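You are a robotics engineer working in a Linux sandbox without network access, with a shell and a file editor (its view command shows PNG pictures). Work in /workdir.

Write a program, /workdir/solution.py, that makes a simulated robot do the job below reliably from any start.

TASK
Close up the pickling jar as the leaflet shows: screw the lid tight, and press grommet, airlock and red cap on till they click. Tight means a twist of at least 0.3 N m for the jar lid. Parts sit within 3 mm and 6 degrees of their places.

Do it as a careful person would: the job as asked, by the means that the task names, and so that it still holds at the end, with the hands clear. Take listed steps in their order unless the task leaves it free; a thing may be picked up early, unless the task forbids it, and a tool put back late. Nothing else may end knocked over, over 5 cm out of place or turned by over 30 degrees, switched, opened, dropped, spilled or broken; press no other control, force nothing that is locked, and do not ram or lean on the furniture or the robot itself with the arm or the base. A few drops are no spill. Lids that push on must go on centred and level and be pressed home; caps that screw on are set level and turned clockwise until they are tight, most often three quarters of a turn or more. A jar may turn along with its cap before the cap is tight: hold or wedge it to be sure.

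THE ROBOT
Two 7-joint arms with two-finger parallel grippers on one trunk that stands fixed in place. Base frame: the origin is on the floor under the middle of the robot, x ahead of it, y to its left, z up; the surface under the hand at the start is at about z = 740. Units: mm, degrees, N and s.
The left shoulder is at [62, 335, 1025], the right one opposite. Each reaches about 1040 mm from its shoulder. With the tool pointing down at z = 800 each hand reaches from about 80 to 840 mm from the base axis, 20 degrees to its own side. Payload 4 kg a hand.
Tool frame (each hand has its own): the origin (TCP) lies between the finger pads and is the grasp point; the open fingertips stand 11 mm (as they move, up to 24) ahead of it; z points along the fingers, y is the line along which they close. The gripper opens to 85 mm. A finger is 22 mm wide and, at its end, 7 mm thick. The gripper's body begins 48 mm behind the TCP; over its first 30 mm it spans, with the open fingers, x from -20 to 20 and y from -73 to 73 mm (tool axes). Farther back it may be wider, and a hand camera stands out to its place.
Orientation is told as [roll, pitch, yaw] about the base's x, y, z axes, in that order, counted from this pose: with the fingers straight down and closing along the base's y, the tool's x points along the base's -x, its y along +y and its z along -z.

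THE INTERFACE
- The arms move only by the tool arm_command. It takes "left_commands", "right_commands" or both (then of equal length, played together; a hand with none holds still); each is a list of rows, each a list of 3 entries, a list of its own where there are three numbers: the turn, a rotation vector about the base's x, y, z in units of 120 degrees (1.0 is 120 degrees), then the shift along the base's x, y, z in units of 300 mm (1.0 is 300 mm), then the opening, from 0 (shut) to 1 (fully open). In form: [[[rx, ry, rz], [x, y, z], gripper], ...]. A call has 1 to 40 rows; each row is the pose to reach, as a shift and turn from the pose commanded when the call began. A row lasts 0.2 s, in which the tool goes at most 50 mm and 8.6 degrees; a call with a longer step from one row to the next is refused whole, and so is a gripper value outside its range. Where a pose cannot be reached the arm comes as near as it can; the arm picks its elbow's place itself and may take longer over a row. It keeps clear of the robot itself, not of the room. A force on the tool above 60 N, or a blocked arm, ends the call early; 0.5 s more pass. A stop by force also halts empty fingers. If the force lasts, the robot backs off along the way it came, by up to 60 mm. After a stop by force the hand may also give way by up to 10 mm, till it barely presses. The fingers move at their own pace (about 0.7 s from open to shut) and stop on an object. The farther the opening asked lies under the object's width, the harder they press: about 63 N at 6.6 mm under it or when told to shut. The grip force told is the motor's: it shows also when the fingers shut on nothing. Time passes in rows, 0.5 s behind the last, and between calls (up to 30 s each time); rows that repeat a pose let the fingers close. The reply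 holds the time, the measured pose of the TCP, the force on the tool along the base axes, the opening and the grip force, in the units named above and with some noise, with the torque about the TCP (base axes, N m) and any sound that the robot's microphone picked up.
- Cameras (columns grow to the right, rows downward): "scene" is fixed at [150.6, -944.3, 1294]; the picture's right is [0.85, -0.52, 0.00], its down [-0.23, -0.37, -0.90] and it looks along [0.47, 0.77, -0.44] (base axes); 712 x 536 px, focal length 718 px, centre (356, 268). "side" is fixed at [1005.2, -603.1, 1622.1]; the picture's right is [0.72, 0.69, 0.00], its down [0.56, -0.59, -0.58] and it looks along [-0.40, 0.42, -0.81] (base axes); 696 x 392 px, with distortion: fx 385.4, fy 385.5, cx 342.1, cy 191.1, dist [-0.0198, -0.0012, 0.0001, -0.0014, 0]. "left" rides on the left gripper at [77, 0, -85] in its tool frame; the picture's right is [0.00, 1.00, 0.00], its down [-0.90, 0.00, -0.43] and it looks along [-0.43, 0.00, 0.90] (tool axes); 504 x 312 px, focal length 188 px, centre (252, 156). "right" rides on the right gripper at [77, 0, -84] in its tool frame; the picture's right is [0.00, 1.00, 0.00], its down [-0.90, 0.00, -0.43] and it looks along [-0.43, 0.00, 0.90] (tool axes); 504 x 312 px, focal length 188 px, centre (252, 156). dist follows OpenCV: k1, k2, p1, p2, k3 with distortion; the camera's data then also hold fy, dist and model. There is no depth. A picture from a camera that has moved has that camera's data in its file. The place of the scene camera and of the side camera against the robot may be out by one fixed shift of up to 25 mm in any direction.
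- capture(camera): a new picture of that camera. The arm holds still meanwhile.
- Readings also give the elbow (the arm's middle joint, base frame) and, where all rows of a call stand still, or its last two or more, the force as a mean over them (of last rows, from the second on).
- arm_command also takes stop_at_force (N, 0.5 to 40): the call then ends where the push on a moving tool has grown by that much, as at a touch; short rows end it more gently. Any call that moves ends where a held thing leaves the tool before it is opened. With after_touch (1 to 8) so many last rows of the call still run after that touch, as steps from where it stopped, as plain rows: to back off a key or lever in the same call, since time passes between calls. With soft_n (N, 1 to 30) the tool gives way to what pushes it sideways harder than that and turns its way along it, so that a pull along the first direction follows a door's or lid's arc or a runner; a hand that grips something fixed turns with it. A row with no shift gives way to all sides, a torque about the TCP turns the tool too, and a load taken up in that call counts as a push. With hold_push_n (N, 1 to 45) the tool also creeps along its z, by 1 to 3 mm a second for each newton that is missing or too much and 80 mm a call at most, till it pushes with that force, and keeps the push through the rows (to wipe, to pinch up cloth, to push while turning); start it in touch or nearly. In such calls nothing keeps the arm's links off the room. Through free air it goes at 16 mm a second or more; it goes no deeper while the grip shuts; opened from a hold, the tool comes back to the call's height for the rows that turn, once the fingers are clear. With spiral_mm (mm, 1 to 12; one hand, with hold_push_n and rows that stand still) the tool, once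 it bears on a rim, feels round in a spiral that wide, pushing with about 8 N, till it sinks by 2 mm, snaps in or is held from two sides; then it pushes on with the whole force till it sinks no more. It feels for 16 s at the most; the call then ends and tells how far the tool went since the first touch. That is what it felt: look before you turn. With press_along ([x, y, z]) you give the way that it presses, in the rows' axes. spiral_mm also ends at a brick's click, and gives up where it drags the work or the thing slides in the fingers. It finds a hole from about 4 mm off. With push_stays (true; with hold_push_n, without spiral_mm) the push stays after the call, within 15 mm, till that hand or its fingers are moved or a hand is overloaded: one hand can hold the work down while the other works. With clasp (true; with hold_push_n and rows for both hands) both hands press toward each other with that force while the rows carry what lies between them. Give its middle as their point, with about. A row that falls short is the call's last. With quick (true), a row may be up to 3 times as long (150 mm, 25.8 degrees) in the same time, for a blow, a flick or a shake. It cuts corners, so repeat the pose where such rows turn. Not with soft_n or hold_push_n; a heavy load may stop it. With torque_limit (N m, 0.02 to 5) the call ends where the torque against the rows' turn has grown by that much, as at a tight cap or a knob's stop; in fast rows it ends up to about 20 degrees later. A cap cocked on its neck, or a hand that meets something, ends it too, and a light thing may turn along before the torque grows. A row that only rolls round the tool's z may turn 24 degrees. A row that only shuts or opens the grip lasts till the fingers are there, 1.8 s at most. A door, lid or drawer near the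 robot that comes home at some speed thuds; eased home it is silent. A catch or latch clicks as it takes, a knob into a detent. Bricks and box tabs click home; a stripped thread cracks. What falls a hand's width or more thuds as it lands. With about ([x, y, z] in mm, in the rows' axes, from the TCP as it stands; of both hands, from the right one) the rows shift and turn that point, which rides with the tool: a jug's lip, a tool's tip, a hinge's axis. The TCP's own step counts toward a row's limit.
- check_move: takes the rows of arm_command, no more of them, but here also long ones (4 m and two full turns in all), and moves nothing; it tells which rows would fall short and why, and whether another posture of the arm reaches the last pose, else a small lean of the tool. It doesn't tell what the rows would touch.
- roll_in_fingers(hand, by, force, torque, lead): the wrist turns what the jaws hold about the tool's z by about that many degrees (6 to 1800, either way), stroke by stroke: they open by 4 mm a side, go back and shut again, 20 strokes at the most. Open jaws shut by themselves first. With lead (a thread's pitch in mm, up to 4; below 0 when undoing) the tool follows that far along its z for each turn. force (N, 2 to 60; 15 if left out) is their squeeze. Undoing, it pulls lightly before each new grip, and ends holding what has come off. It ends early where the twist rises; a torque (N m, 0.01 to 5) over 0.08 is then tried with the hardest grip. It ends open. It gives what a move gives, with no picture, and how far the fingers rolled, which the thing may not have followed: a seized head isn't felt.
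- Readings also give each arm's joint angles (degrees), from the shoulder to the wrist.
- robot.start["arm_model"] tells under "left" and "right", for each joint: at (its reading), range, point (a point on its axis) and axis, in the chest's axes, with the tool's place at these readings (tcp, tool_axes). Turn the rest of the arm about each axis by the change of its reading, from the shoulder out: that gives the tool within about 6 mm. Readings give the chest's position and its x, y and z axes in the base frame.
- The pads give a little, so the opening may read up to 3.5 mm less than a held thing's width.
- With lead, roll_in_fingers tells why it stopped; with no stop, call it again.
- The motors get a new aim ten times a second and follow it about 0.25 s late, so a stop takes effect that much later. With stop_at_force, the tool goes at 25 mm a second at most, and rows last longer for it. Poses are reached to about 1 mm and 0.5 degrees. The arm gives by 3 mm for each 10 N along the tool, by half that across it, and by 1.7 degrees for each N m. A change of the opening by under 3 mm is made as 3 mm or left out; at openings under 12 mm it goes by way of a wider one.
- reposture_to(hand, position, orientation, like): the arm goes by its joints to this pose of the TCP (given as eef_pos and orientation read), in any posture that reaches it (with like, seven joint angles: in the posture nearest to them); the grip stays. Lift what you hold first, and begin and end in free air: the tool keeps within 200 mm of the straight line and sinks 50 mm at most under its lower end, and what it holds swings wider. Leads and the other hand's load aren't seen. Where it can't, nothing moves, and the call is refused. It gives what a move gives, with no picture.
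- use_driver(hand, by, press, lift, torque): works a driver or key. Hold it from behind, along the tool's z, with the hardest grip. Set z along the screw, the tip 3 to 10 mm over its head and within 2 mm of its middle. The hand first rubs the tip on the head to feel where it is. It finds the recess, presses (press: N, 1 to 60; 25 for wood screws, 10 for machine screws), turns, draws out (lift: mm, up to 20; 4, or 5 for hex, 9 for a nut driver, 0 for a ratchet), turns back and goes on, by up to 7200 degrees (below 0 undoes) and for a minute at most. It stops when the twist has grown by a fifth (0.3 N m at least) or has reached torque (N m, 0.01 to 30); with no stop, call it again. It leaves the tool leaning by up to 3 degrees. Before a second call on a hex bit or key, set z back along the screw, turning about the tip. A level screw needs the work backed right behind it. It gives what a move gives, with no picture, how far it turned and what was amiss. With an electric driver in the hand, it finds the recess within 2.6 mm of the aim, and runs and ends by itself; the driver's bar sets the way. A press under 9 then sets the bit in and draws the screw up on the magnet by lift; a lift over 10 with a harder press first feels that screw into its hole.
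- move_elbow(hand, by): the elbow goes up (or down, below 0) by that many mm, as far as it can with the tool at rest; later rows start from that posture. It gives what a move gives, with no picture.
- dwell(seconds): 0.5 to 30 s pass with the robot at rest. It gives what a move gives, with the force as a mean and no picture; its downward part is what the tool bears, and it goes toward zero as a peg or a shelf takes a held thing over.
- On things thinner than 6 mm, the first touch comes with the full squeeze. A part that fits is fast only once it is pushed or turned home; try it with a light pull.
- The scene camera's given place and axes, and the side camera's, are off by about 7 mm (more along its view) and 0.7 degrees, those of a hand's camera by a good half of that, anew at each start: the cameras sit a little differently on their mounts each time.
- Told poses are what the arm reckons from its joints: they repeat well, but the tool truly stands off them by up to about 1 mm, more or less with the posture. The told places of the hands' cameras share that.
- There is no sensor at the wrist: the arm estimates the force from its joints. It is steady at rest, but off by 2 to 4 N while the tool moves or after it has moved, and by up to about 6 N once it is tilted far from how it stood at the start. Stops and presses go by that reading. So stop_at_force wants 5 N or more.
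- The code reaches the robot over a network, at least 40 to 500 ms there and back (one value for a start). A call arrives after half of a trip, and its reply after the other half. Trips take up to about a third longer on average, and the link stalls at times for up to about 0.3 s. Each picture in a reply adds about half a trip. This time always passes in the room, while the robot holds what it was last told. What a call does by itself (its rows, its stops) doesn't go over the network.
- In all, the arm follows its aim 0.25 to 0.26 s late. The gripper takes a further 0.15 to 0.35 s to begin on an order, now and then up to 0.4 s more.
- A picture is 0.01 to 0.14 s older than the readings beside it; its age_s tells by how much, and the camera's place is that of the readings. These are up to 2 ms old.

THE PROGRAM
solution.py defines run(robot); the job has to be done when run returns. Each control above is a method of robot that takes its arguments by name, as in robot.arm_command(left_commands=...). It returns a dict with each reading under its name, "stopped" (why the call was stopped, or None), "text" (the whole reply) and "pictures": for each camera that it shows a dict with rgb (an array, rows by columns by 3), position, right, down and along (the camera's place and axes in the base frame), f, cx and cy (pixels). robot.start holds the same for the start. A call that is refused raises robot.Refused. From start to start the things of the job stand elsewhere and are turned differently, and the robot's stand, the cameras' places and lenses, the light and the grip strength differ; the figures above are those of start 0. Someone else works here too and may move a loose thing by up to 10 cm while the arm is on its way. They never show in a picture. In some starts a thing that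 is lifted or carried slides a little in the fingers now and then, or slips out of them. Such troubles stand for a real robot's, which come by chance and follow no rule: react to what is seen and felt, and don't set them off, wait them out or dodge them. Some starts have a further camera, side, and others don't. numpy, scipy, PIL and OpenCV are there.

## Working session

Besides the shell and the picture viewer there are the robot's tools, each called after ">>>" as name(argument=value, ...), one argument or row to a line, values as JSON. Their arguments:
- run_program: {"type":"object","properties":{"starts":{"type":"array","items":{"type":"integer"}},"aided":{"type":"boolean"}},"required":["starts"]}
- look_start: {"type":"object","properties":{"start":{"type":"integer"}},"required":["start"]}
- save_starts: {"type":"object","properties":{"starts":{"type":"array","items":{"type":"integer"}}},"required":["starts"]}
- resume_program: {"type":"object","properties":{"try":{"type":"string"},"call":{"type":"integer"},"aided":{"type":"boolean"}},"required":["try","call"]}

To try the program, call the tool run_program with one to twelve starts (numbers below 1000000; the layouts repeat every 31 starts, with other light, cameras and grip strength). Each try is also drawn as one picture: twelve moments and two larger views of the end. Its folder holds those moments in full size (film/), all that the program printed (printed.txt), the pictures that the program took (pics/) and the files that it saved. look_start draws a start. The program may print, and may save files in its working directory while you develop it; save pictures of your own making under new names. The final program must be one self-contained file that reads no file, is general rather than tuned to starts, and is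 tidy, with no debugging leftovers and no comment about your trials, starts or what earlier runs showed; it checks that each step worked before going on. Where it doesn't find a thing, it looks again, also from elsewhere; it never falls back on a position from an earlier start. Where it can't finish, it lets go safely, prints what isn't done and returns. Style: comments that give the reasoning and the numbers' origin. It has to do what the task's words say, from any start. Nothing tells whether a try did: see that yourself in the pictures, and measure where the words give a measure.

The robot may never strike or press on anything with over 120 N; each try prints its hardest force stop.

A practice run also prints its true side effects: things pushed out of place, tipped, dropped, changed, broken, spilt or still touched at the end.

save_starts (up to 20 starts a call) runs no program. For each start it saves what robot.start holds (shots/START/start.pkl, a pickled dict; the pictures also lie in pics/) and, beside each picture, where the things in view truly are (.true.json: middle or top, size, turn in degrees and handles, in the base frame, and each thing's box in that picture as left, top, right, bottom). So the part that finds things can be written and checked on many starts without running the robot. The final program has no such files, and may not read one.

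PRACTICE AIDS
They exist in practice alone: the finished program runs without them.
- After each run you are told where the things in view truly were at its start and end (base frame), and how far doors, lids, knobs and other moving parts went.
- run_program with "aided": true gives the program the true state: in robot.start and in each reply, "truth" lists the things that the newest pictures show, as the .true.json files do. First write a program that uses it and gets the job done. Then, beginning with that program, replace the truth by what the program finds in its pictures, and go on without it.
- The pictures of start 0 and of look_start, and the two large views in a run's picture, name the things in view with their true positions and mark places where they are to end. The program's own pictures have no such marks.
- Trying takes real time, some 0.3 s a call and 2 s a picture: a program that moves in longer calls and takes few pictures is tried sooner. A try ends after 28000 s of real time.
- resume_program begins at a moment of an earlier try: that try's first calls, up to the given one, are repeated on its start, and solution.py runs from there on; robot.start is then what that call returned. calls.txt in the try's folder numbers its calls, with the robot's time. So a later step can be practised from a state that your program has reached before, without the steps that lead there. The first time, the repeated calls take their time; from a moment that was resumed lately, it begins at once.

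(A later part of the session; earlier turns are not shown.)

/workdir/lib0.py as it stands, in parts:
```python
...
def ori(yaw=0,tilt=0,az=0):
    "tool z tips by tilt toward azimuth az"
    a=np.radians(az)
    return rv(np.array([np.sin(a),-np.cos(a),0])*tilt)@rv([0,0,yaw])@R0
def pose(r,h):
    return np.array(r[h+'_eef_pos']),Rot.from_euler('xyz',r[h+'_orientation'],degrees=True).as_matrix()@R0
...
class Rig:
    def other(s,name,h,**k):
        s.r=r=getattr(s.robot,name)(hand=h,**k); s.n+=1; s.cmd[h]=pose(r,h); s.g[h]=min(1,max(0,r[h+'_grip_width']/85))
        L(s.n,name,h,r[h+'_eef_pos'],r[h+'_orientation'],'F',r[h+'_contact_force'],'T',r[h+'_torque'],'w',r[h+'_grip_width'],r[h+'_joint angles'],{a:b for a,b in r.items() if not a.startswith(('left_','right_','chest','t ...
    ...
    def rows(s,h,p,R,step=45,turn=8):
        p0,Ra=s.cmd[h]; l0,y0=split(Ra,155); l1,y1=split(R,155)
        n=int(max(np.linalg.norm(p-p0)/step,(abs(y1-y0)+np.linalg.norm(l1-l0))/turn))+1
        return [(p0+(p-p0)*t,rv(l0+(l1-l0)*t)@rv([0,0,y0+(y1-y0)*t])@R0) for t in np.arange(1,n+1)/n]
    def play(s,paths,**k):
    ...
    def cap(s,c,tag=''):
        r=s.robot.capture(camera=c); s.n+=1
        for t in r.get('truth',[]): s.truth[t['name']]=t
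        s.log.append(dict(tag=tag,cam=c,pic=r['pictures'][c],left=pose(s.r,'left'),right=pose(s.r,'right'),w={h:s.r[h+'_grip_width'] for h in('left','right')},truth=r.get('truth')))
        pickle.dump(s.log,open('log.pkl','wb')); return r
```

```bash
cd /workdir; cat e4.py; cat vlog.py; cat mont.py; cat short.sh; cat ortho.py
```

```text
import os
def tip(w): return 24-56.85+np.sqrt(57.15**2-(w/2-5.9)**2)
def run(robot):
    g=Rig(robot); T=g.truth
    C=lambda n: np.array(T[n]['centre'],float)
    L(os.getcwd())
    var=int(os.getcwd().split('start')[-1].split('/')[0])//31%4 if 'start' in os.getcwd() else int(robot.start['pictures']['scene']['position'][0]*10)%4
    L('var',var)
    J=C('pickling jar'); J[2]=0; Z=np.array([0,0,1.])
    for h,s in(('left',1),('right',-1)):
        g.other('reposture_to',h,position=[480,300*s,1000],orientation=[0,0,180],like=[0,25,0,80,0,75,0])
    def viewer(h,z=930):
        s=1 if h=='left' else -1; az=-60*s; R=ori(180+az,85,az); d=np.array([np.cos(np.radians(az)),np.sin(np.radians(az)),0])
        g.move(h,J-185*d+z*Z+R@[-77,0,85],R)
    def at(h,pt,R,w,deep,z=None,**k):
        return g.move(h,pt-R[:,2]*(tip(w)-deep),R,**k)
    def find(h,n,R,w,high=170):
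        c=C(n); at(h,c+high*Z,R,w,4); at(h,c+60*Z,R,w,4); g.cap(h,n)
        if np.linalg.norm(C(n)-c)>3: c=C(n); at(h,c+60*Z,R,w,4); g.cap(h,n)
        return C(n)
    def up(h,d):
        p=pose(g.r,h)[0]+d*Z
        for i in range(4):
            g.cmd[h]=pose(g.r,h); g.move(h,p)
            if np.linalg.norm(pose(g.r,h)[0]-p)<3: break
    viewer('right',910)
    wall=var in(0,1)
    R=ori(180,22,0); g.g['left']=.3 if wall else .85
    off=np.array([0,25.,0])*wall; W=7 if wall else 50
    c=find('left','jar gasket',R,W)
    at('left',c+off+R[:,0]*3+2*Z,R,W,4,step=25)
    for w in ([0] if wall else [56,52,48] if var==2 else [52,44,38]): g.grip('left',w)
    g.cap('left','gasket held'); g.by('left',170*Z)
    R=ori(145,22,-35); off=rv([0,0,-35])@off+R[:,0]*3
    at('left',J+off+900*Z,R,W,4); g.cap('right','gasket over'); g.cap('left','gasket over'); g.tr('jar gasket')
    at('left',J+off+870*Z,R,W,4); g.by('left',-30*Z,stop_at_force=6); g.cap('right','gasket in'); g.cap('left','gasket in'); g.tr('jar gasket')
    g.grip('left',18 if wall else 66); at('left',J+915*Z,R,W,4); g.cap('right','gasket done'); g.cap('left','gasket done'); g.tr('jar gasket')
    # lid
    R=ori(180,20,0); g.g['left']=.75
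    c=find('left','jar lid',R,38); at('left',c+12*Z,R,38,7,step=25); g.grip('left',0); g.by('left',170*Z)
    R=ori(145,20,-35); at('left',J+915*Z,R,38,7); g.cap('right','lid over'); g.cap('left','lid over'); g.tr('jar lid')
    at('left',J+895*Z,R,38,7); g.by('left',-40*Z,stop_at_force=8); g.cap('right','lid in'); g.tr('jar lid')
    g.grip('left',60); g.by('left',40*Z); g.cap('left','lid set'); g.tr('jar lid')
    g.play({'left':g.rows('left',np.array([520,200,980.]),ori(150,30,-30)),'right':g.rows('right',np.array([600,-250,950.]),ori(180))})
    c=C('jar lid'); g.g['right']=.7; R=ori(330 if var%2 else 200); at('right',J+(c[2]+50)*Z,R,38,7); viewer('left',950); at('right',J+(c[2]+12)*Z,R,38,7,step=20); g.cap('left','lid before')
    if var%2==0:
      for i in range(3):
        r=g.other('roll_in_fingers','right',by=720,torque=.5,lead=3,force=30); g.cap('left','lid rolled'); g.tr('jar lid'); g.tr('pickling jar')
        if r['stopped']: break
    else:
      for i in range(3):
        g.grip('right',0); stop=False
        for k in range(4):
            p,R=g.cmd['right']
            r=g.play({'right':[(p-Z*3*a/360,rv([0,0,-a])@R) for a in np.arange(1,8)*10]},torque_limit=.45); g.cap('left','lid turn'); g.tr('jar lid'); g.tr('pickling jar')
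            if r['stopped']: stop=True; break
        g.grip('right',50)
        if stop: break
        p,R=g.cmd['right']; g.play({'right':[(p,rv([0,0,a])@R) for a in np.arange(1,15)*20]})
    g.grip('right',60); g.by('right',40*Z); g.cap('right','lid done'); g.tr('jar lid')
    top=T['jar lid']['foot_top_z'][1]
    # grommet
    R=ori(200); g.g['right']=.5
    c=find('right','grommet',R,20,190); at('right',c+7*Z,R,20,4,step=25); g.grip('right',19); g.by('right',180*Z)
    at('right',J+(top+30)*Z,R,20,4); g.cap('right','grommet over'); g.tr('grommet')
    g.by('right',-35*Z,stop_at_force=6); g.cap('left','grommet in'); g.tr('grommet')
    g.grip('right',35); g.by('right',15*Z); g.grip('right',0)
    g.by('right',-35*Z,stop_at_force=6)
    if var%2: g.by('right',-20*Z,stop_at_force=35)
    else:
      for f in (10,20,30,45):
        r=g.play({'right':[g.cmd['right']]*6},hold_push_n=f)
        if r.get('heard'): break
    up('right',30); g.g['right']=.7; g.cap('left','grommet done'); g.tr('grommet')
    top=T['grommet']['foot_top_z'][1]
    # airlock
    u=np.array([np.cos(np.radians(81)),np.sin(np.radians(81)),0]); R=ori(261,15,-99)
    c=find('right','airlock',R,34); at('right',c+8*u,R,34,8,step=25); g.grip('right',0 if var<2 else 30); g.cap('right','airlock held'); g.by('right',130*Z)
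    R=ori(210,75,30); at('right',J+[-60,-90,top+85],R,34,8); at('right',J+(top+47.5+20)*Z,R,34,8); g.cap('right','airlock over'); g.cap('left','airlock over'); g.tr('airlock')
    e=J-C('airlock'); e[2]=0; g.by('right',e); g.cap('left','airlock over2'); g.tr('airlock')
    g.by('right',-50*Z,stop_at_force=6); g.cap('left','airlock in'); g.tr('airlock')
    for f in (10,20,30,45):
        r=g.play({'right':[g.cmd['right']]*6},hold_push_n=f,press_along=[0,0,-1]); g.cap('left','airlock pushed'); g.tr('airlock')
        if r.get('heard'): break
    g.grip('right',60); up('right',70); g.cap('left','airlock done'); g.cap('right','airlock done'); g.tr('airlock')
    top=T['airlock']['foot_top_z'][1]
    g.move('right',[640,-300,980],ori(190,30,10))
    # cup
    R=ori(180,25,0); g.g['right']=.5
    c=find('right','float cup',R,21); at('right',c+13*Z+R[:,0]*4,R,21,2,step=25); g.grip('right',18); g.by('right',[-80,0,100]); g.by('right',[-40,40,140])
    R=ori(200,25,20); at('right',J+(top+50)*Z+R[:,0]*4,R,21,2); g.cap('right','cup over'); g.cap('left','cup over'); g.tr('float cup')
    g.by('right',-70*Z,stop_at_force=6); g.cap('left','cup in'); g.cap('right','cup in'); g.tr('float cup')
    g.grip('right',45); g.by('right',30*Z); g.cap('left','cup done'); g.cap('right','cup done'); g.tr('float cup')
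    g.move('right',[600,-200,1000],ori(190,20,10))
    # cap
    R=ori(180,20,0); g.g['right']=.75
    c=find('right','airlock cap',R,40); at('right',c+1.5*Z+R[:,0]*4,R,40,2,step=25); g.grip('right',0 if var<2 else 37); g.by('right',240*Z)
    R=ori(200,20,20); at('right',J+(top+25)*Z+R[:,0]*4,R,40,2); g.cap('right','cap over'); g.cap('left','cap over'); g.tr('airlock cap')
    g.by('right',-40*Z,stop_at_force=6); g.cap('left','cap in'); g.tr('airlock cap')
    if var%2: g.grip('right',55); g.by('right',20*Z); g.cap('left','cap let go'); g.tr('airlock cap'); g.grip('right',0); at('right',J+(top+15)*Z+R[:,0]*10,R,0,0); g.by('right',-30*Z,stop_at_force=6)
    for f in (10,20,30,45):
        r=g.play({'right':[g.cmd['right']]*6},hold_push_n=f,press_along=[0,0,-1]); g.cap('left','cap pushed'); g.tr('airlock cap')
        if r.get('heard'): break
    if var%2==0: g.grip('right',60)
    up('right',30); g.cap('left','cap done'); g.cap('right','cap done')
    for n in T: g.tr(n)
import sys,cv2,numpy as np,pickle,re
# vlog.py run cols scale crop(x0,y0,x1,y1 or -) regex
run,cols,sc,crop,pat=sys.argv[1],int(sys.argv[2]),float(sys.argv[3]),sys.argv[4],sys.argv[5]
ims=[]
for r in run.split(','):
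  for i,e in enumerate(pickle.load(open(f'runs/{r}/log.pkl','rb'))):
    name=f"{i} {e['cam']} {e['tag']}"
    if not re.search(pat,name): continue
    im=e['pic']['rgb'][...,::-1]
    if crop!='-': x0,y0,x1,y1=map(int,crop.split(',')); im=im[y0:y1,x0:x1]
    im=cv2.resize(im,None,fx=sc,fy=sc,interpolation=cv2.INTER_CUBIC if sc>=1 else cv2.INTER_AREA)
    cv2.putText(im,name,(3,14),0,0.5,(0,255,255),1); ims.append(im)
H=max(i.shape[0] for i in ims);W=max(i.shape[1] for i in ims)
ims=[cv2.copyMakeBorder(i,0,H-i.shape[0],0,W-i.shape[1],0) for i in ims]
while len(ims)%cols: ims.append(ims[0]*0)
cv2.imwrite('v/a.png',np.vstack([np.hstack(ims[i:i+cols]) for i in range(0,len(ims),cols)]))
import sys,cv2,numpy as np
# usage: mont.py out cols scale files...   (file may be path:x0,y0,x1,y1)
out,cols,sc=sys.argv[1],int(sys.argv[2]),float(sys.argv[3])
ims=[]
for f in sys.argv[4:]:
    p,*c=f.split(':'); im=cv2.imread(p)
    if c: x0,y0,x1,y1=map(int,c[0].split(',')); im=im[y0:y1,x0:x1]
    im=cv2.resize(im,None,fx=sc,fy=sc,interpolation=cv2.INTER_CUBIC if sc>=1 else cv2.INTER_AREA)
    cv2.putText(im,p.split('/')[-1][:-4],(3,14),0,0.5,(0,255,255),1); ims.append(im)
H=max(i.shape[0] for i in ims);W=max(i.shape[1] for i in ims)
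ims=[cv2.copyMakeBorder(i,0,H-i.shape[0],0,W-i.shape[1],0) for i in ims]
while len(ims)%cols: ims.append(ims[0]*0)
cv2.imwrite(out,np.vstack([np.hstack(ims[i:i+cols]) for i in range(0,len(ims),cols)]))
#!/bin/bash
sed -E "s/  */ /g; s/, /,/g; s/ T \[[^]]*\]//; s/time_s/t/; s/ q \[[^]]*\]//; s/stopped in row ([0-9]+) \([a-z ]*\): the force on the tool changed[^\"]*/TOUCH\1/; s/hand out of reach,approached as far as the arm can/SHORT/" | cut -c1-${1:-220}
import pickle,cv2,numpy as np,sys
allt=pickle.load(open('allt.pkl','rb'))
def ortho(p,z=750,s=2.0):
    X,Y=np.meshgrid(np.arange(900,440,-s),np.arange(400,-760,-s),indexing='ij')
    d=np.stack([X,Y,X*0+z],-1)-p['position']
    zc=d@p['along']; u=p['f']*(d@p['right'])/zc+p['cx']-.5; v=p['f']*(d@p['down'])/zc+p['cy']-.5
    return cv2.remap(p['rgb'][...,::-1].copy(),u.astype('f4'),v.astype('f4'),cv2.INTER_CUBIC)
ims=[]
for s in map(int,sys.argv[1:]):
    d=pickle.load(open(f'shots/{s}/start.pkl','rb'))
    im=ortho(d['pictures']['side'],s=1.8)
    cv2.putText(im,str(s),(5,20),0,.7,(0,255,255),2)
    ims.append(im)
while len(ims)%3: ims.append(ims[0]*0)
cv2.imwrite('v/a.png',np.vstack([np.hstack(ims[i:i+3]) for i in range(0,len(ims),3)]))
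```

View /workdir/start0/pics/000_side.png

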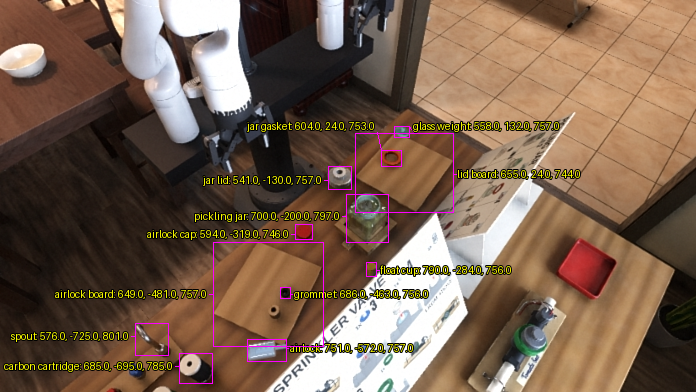

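View /workdir/start0/pics/000_scene.png

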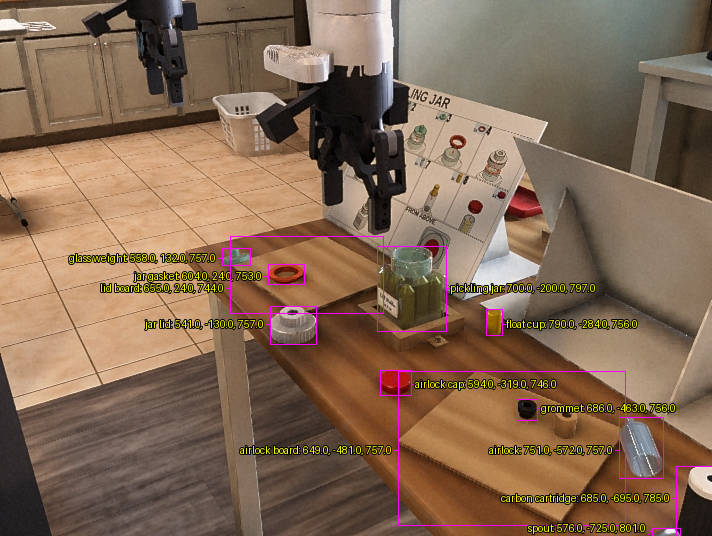

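```bash
cd /workdir; python vlog.py 008_start33 4 0.8 - '.' ; python - <<'E'
import pickle
l=pickle.load(open('/workdir/runs/008_start33/log.pkl','rb'))
print(len(l)); print([(i,e['cam'],e['tag']) for i,e in enumerate(l)])
print(l[0]['truth'][0]); print({k:v for k,v in l[0]['pic'].items() if k!='rgb'})
E
python vlog.py 008_start33 3 1 - 'jar gasket|jar lid|grommet$|airlock$|float cup|airlock cap'
```

```text
58
[(0, 'left', 'jar gasket'), (1, 'left', 'gasket held'), (2, 'right', 'gasket over'), (3, 'left', 'gasket over'), (4, 'right', 'gasket in'), (5, 'left', 'gasket in'), (6, 'right', 'gasket done'), (7, 'left', 'gasket done'), (8, 'left', 'jar lid'), (9, 'right', 'lid over'), (10, 'left', 'lid over'), (11, 'right', 'lid in'), (12, 'left', 'lid set'), (13, 'left', 'lid before'), (14, 'left', 'lid turn'), (15, 'left', 'lid turn'), (16, 'left', 'lid turn'), (17, 'left', 'lid turn'), (18, 'left', 'lid turn'), (19, 'left', 'lid turn'), (20, 'left', 'lid turn'), (21, 'left', 'lid turn'), (22, 'left', 'lid turn'), (23, 'left', 'lid turn'), (24, 'left', 'lid turn'), (25, 'right', 'lid done'), (26, 'right', 'grommet'), (27, 'right', 'grommet over'), (28, 'left', 'grommet in'), (29, 'left', 'grommet done'), (30, 'right', 'airlock'), (31, 'right', 'airlock held'), (32, 'right', 'airlock over'), (33, 'left', 'airlock over'), (34, 'left', 'airlock over2'), (35, 'left', 'airlock in'), (36, 'left', 'airlock pushed'), (37, 'left', 'airlock pushed'), (38, 'left', 'airlock pushed'), (39, 'left', 'airlock pushed'), (40, 'left', 'airlock done'), (41, 'right', 'airlock done'), (42, 'right', 'float cup'), (43, 'right', 'cup over'), (44, 'left', 'cup over'), (45, 'left', 'cup in'), (46, 'right', 'cup in'), (47, 'left', 'cup done'), (48, 'right', 'cup done'), (49, 'right', 'airlock cap'), (50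, 'right', 'cap over'), (51, 'left', 'cap over'), (52, 'left', 'cap in'), (53, 'left', 'cap let go'), (54, 'left', 'cap pushed'), (55, 'left', 'cap pushed'), (56, 'left', 'cap done'), (57, 'right', 'cap done')]
{'name': 'glass weight', 'centre': [710.0, 225.0, 759.0], 'size': [49.0, 49.0, 22.0], 'yaw': -75.0, 'tilt': 0, 'foot_top_z': [748.0, 771.0]}
{'position': array([718. , 138. , 939.5]), 'right': array([-7.0e-04, -1.0e+00,  3.7e-03]), 'down': array([-9.983e-01,  9.000e-04,  5.870e-02]), 'along': array([-0.0587, -0.0037, -0.9983]), 'f': 187.5, 'cx': 252.0, 'cy': 156.0, 'age_s': 0.053}
```

View /workdir/v/a.png

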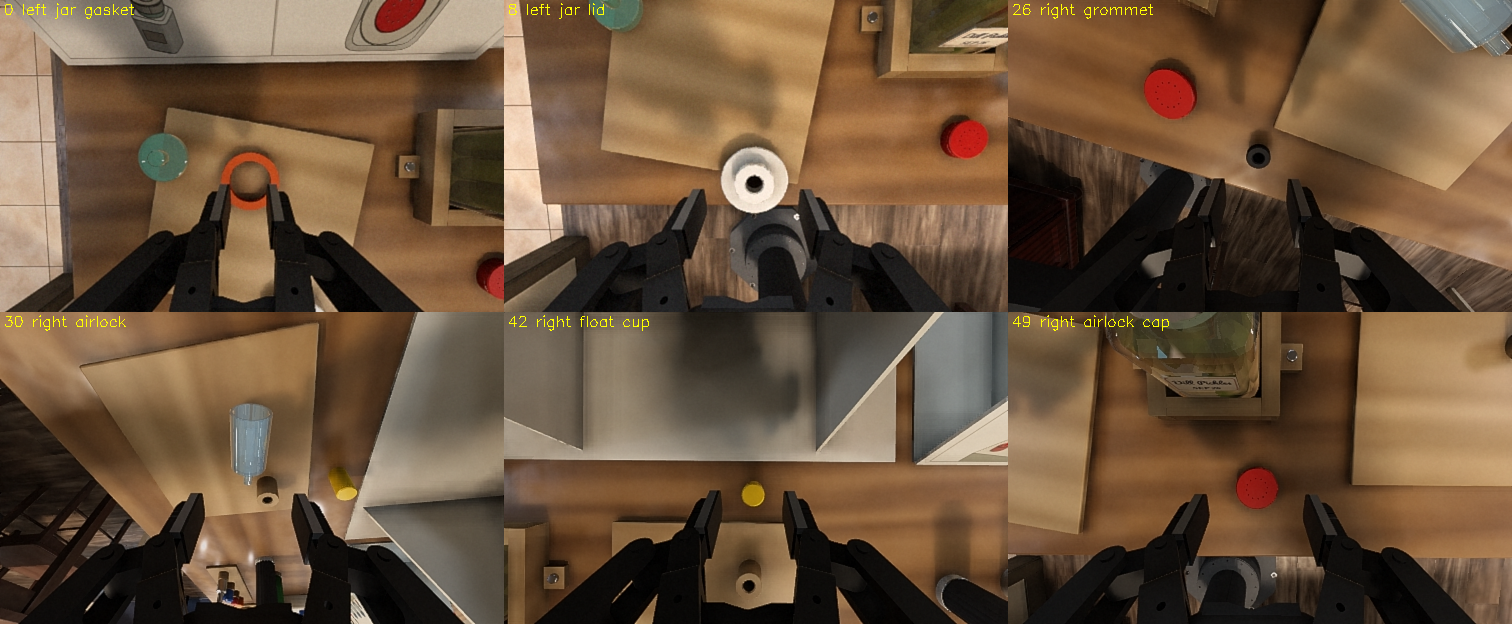

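```bash
cd /workdir
python - <<'E'
import pickle,numpy as np,cv2
from lib0 import *
ims=[]
for s in range(31):
    d=pickle.load(open(f'shots/{s}/start.pkl','rb'))
    o=[]
    for h in('left','right'):
        p,R=pose(d,h); c=d['pictures'][h]
        o.append((np.round(R.T@(c['position']-p),1).tolist(),np.round(R.T@c['along'],3).tolist(),np.round(R.T@c['right'],3).tolist(),c['f'],c['rgb'].shape[:2],d[h+'_grip_width']))
    if s<8: print(s,o)
    if s<12: ims.append(cv2.resize(d['pictures']['left']['rgb'][160:312,120:384,::-1],None,fx=2,fy=2,interpolation=cv2.INTER_CUBIC))
print([k for k in d])
cv2.imwrite('v/a.png',np.vstack([np.hstack(ims[i:i+3]) for i in range(0,12,3)]))
E
```

```text
0 [([77.0, -0.4, -84.7], [-0.43, 0.002, 0.903], [0.0, 1.0, -0.002], 187.5, (312, 504), 85.3), ([77.9, -0.8, -84.8], [-0.431, 0.002, 0.902], [-0.001, 1.0, -0.002], 187.5, (312, 504), 85.3)]
1 [([77.1, 0.0, -84.6], [-0.432, -0.001, 0.902], [-0.001, 1.0, 0.001], 187.5, (312, 504), 85.2), ([77.8, 0.5, -84.8], [-0.431, -0.002, 0.902], [-0.001, 1.0, 0.002], 187.5, (312, 504), 85.2)]
2 [([77.4, 0.2, -84.7], [-0.431, 0.0, 0.902], [0.0, 1.0, -0.0], 187.5, (312, 504), 85.1), ([77.0, 0.8, -84.0], [-0.431, 0.001, 0.902], [0.001, 1.0, -0.001], 187.5, (312, 504), 85.1)]
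3 [([76.6, 0.3, -84.7], [-0.429, 0.0, 0.903], [0.0, 1.0, -0.0], 187.5, (312, 504), 85.1), ([75.9, -0.2, -84.9], [-0.429, 0.0, 0.903], [-0.0, 1.0, -0.0], 187.5, (312, 504), 85.1)]
4 [([77.3, -0.3, -84.8], [-0.43, 0.0, 0.903], [-0.001, 1.0, -0.001], 187.5, (312, 504), 85.1), ([77.7, 0.3, -84.7], [-0.43, -0.0, 0.903], [-0.001, 1.0, -0.0], 187.5, (312, 504), 85.1)]
5 [([76.3, 0.4, -84.5], [-0.43, 0.001, 0.903], [0.002, 1.0, 0.0], 187.5, (312, 504), 85.2), ([75.9, 0.2, -84.5], [-0.431, 0.001, 0.903], [0.002, 1.0, -0.001], 187.5, (312, 504), 85.2)]
6 [([76.3, -0.3, -84.8], [-0.431, -0.002, 0.902], [-0.001, 1.0, 0.001], 187.5, (312, 504), 85.2), ([75.9, -1.3, -84.7], [-0.43, -0.0, 0.903], [-0.001, 1.0, 0.0], 187.5, (312, 504), 85.2)]
7 [([77.2, -0.3, -84.8], [-0.43, -0.001, 0.903], [-0.0, 1.0, 0.001], 187.5, (312, 504), 85.1), ([75.8, -0.1, -81.3], [-0.43, -0.001, 0.903], [-0.001, 1.0, 0.001], 187.5, (312, 504), 85.1)]
['stopped', 'text', 'time_s', 'left_eef_pos', 'left_orientation', 'left_contact_force', 'left_torque', 'left_grip_width', 'left_grip_force', 'left_joint angles', 'left_elbow', 'right_eef_pos', 'right_orientation', 'right_contact_force', 'right_torque', 'right_grip_width', 'right_grip_force', 'right_joint angles', 'right_elbow', 'chest position', 'chest axes', 'pictures', 'arm_model']
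```

View /workdir/v/a.png

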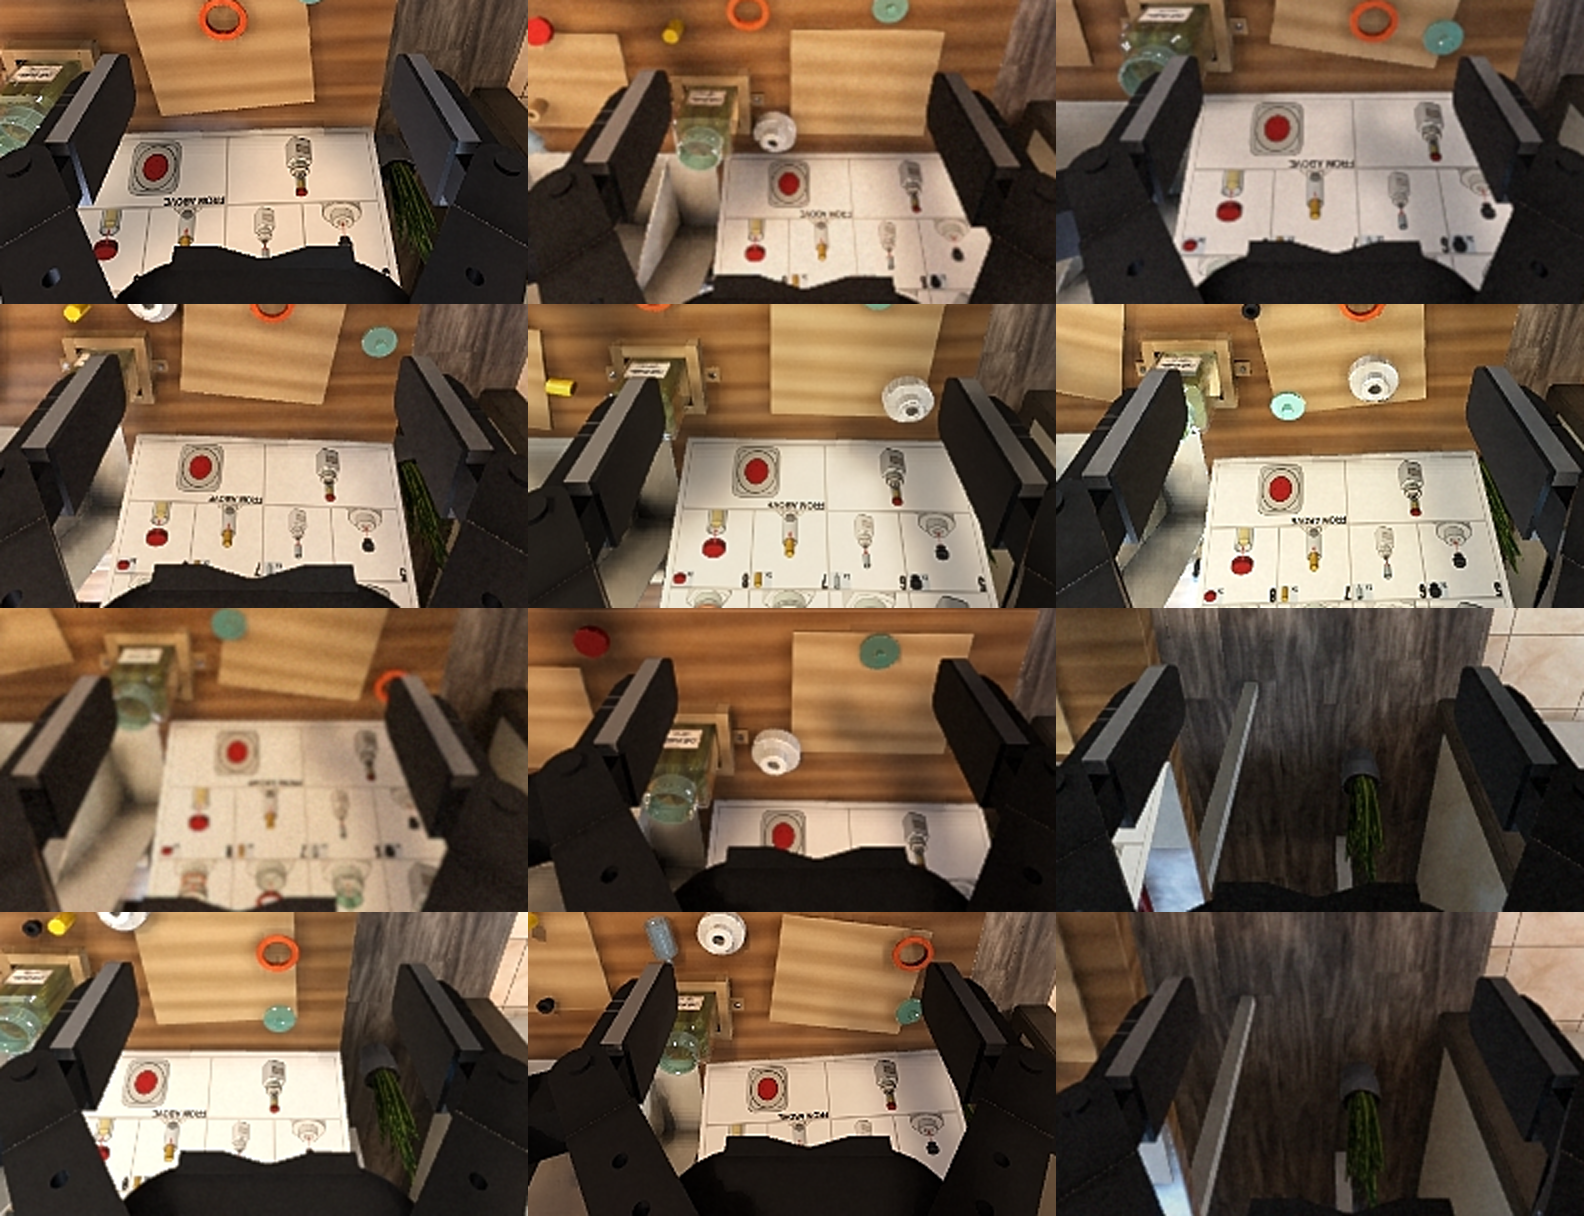

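```bash
cd /workdir; python - <<'E'
import pickle,numpy as np,cv2
l=pickle.load(open('runs/008_start95/log.pkl','rb'))
print([(i,e['cam'][0],e['tag']) for i,e in enumerate(l) if 'turn' not in e['tag']])
E
python vlog.py 008_start95 4 1.5 122,40,382,260 'over$|done|lid set|lid before|lid in|grommet in'
```

```text
[(0, 'l', 'jar gasket'), (1, 'l', 'gasket held'), (2, 'r', 'gasket over'), (3, 'l', 'gasket over'), (4, 'r', 'gasket in'), (5, 'l', 'gasket in'), (6, 'r', 'gasket done'), (7, 'l', 'gasket done'), (8, 'l', 'jar lid'), (9, 'r', 'lid over'), (10, 'l', 'lid over'), (11, 'r', 'lid in'), (12, 'l', 'lid set'), (13, 'l', 'lid before'), (25, 'r', 'lid done'), (26, 'r', 'grommet'), (27, 'r', 'grommet over'), (28, 'l', 'grommet in'), (29, 'l', 'grommet done'), (30, 'r', 'airlock'), (31, 'r', 'airlock held'), (32, 'r', 'airlock over'), (33, 'l', 'airlock over'), (34, 'l', 'airlock over2'), (35, 'l', 'airlock in'), (36, 'l', 'airlock pushed'), (37, 'l', 'airlock pushed'), (38, 'l', 'airlock done'), (39, 'r', 'airlock done'), (40, 'r', 'float cup'), (41, 'r', 'cup over'), (42, 'l', 'cup over'), (43, 'l', 'cup in'), (44, 'r', 'cup in'), (45, 'l', 'cup done'), (46, 'r', 'cup done'), (47, 'r', 'airlock cap'), (48, 'r', 'cap over'), (49, 'l', 'cap over'), (50, 'l', 'cap in'), (51, 'l', 'cap let go'), (52, 'l', 'cap pushed'), (53, 'l', 'cap pushed'), (54, 'l', 'cap done'), (55, 'r', 'cap done')]
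```

View /workdir/v/a.png

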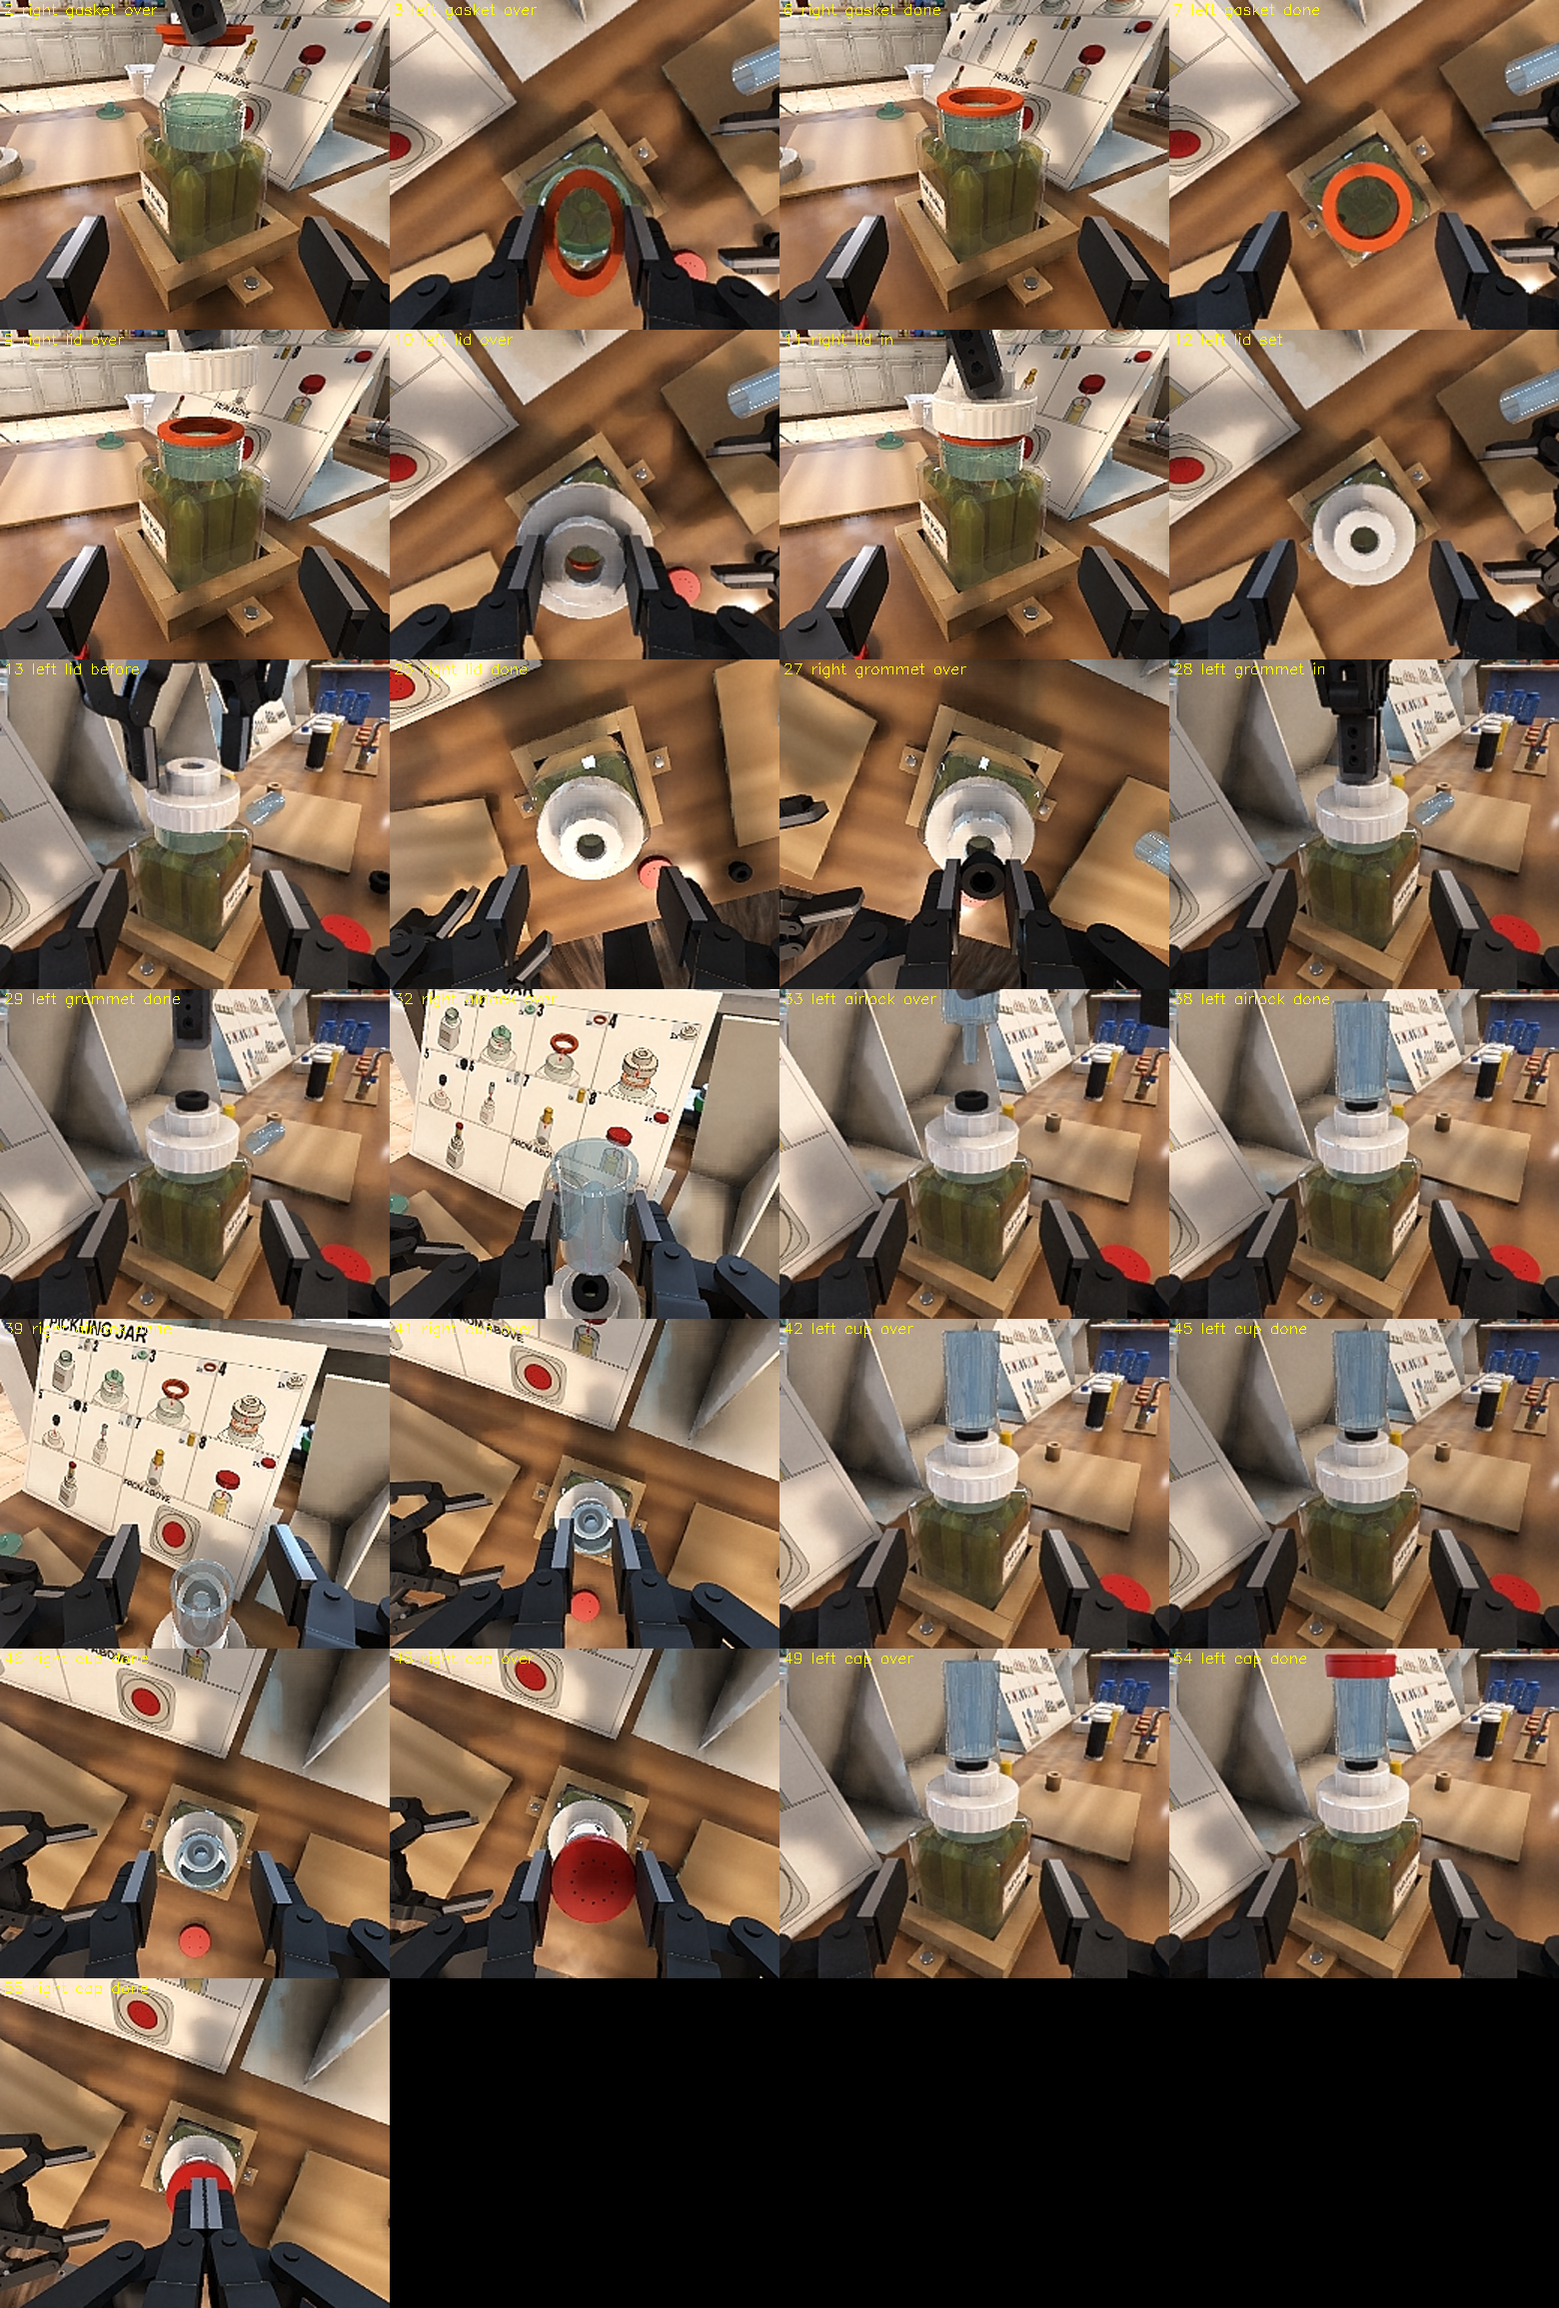

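```bash
cd /workdir; cat > e5.py <<'E'
def tip(w): return 24-56.85+np.sqrt(57.15**2-(w/2-5.9)**2)
def run(robot):
    g=Rig(robot); T=g.truth; Z=np.array([0,0,1.])
    C=lambda n: np.array(T[n]['centre'],float)
    for h,s in(('left',1),('right',-1)):
        g.other('reposture_to',h,position=[480,300*s,1000],orientation=[0,0,180],like=[0,25,0,80,0,75,0])
        g.g[h]=1
    R=ori(180,10,0)
    for yl,yr,x in((200,-240,620),(-20,-460,620)):
        g.play({'left':g.rows('left',np.array([x,yl,985.]),R),'right':g.rows('right',np.array([x,yr,985.]),R)})
        g.cap('left','survey'); g.cap('right','survey')
    J=C('pickling jar'); J[2]=0
    def view(h,z=930):
        s=1 if h=='left' else -1; az=-60*s; R=ori(180+az,85,az); d=np.array([np.cos(np.radians(az)),np.sin(np.radians(az)),0])
        return g.rows(h,J-185*d+z*Z+R@[-77,0,85],R)
    g.play({h:view(h) for h in('left','right')}); g.cap('left','viewer'); g.cap('right','viewer')
    g.play({h:g.rows(h,np.array([480,y,960.]),ori(180,20,0)) for h,y in(('left',330),('right',-450))})
    S={'left':np.array([62,335,1025.]),'right':np.array([62,-335,1025.])}
    def clip(h,p,R):
        p=p.copy()
        while np.linalg.norm(p-309.5*R[:,2]-S[h])>712:
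            d=(p-S[h])*[1,1,0]; p-=3*d/np.linalg.norm(d)
        return p
    def go(h,p,R):
        p0,R0_=g.cmd[h]; out=[]
        for q,Q in((np.r_[p0[:2],max(p0[2],900)],R0_),(np.r_[p[:2],max(p[2],900)],R),(p,R)):
            q=clip(h,q,Q); out+=g.rows(h,q,Q); keep=g.cmd[h] if len(out)==0 else None; g.cmd[h]=(q,Q)
        g.cmd[h]=(p0,R0_); g.play({h:out})
    names=['glass weight','jar gasket','jar lid','grommet','airlock','float cup','airlock cap']
    for h in('left','right'):
        for n in sorted([n for n in names if n in T and (C(n)[1]>J[1]+60)==(h=='left')],key=lambda n:C(n)[1]):
            c=C(n); d=c-S[h]; az=np.degrees(np.arctan2(d[1],d[0])); lean=32 if c[0]>755 else 18
            R=ori(180+az,lean,az); side=R[:,1]*np.sign(R[1,1])*np.sign(c[1]-J[1])
            if c[1]<J[1]-300: side=-side
            for tag,back,off in(('lateral',95,120),('pre',55,0)):
                c=C(n); p=c-back*R[:,2]+off*side
                if p[0]>745: p[0]=745
                if np.linalg.norm((p-J)[:2])<135 or np.linalg.norm((p-90*R[:,2]-J)[:2])<120: p[2]=max(p[2],885)
                go(h,p,R); g.cap(h,tag+' '+n)
        go(h,np.array([480,330 if h=='left' else -450,960.]),ori(180,20,0))
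    go('right',J+[-25,0,915],ori(195,15,15)); g.cap('right','jar top')
E
cat lib0.py e5.py > solution.py; python -c "import solution"
```

```text
(no output)
```

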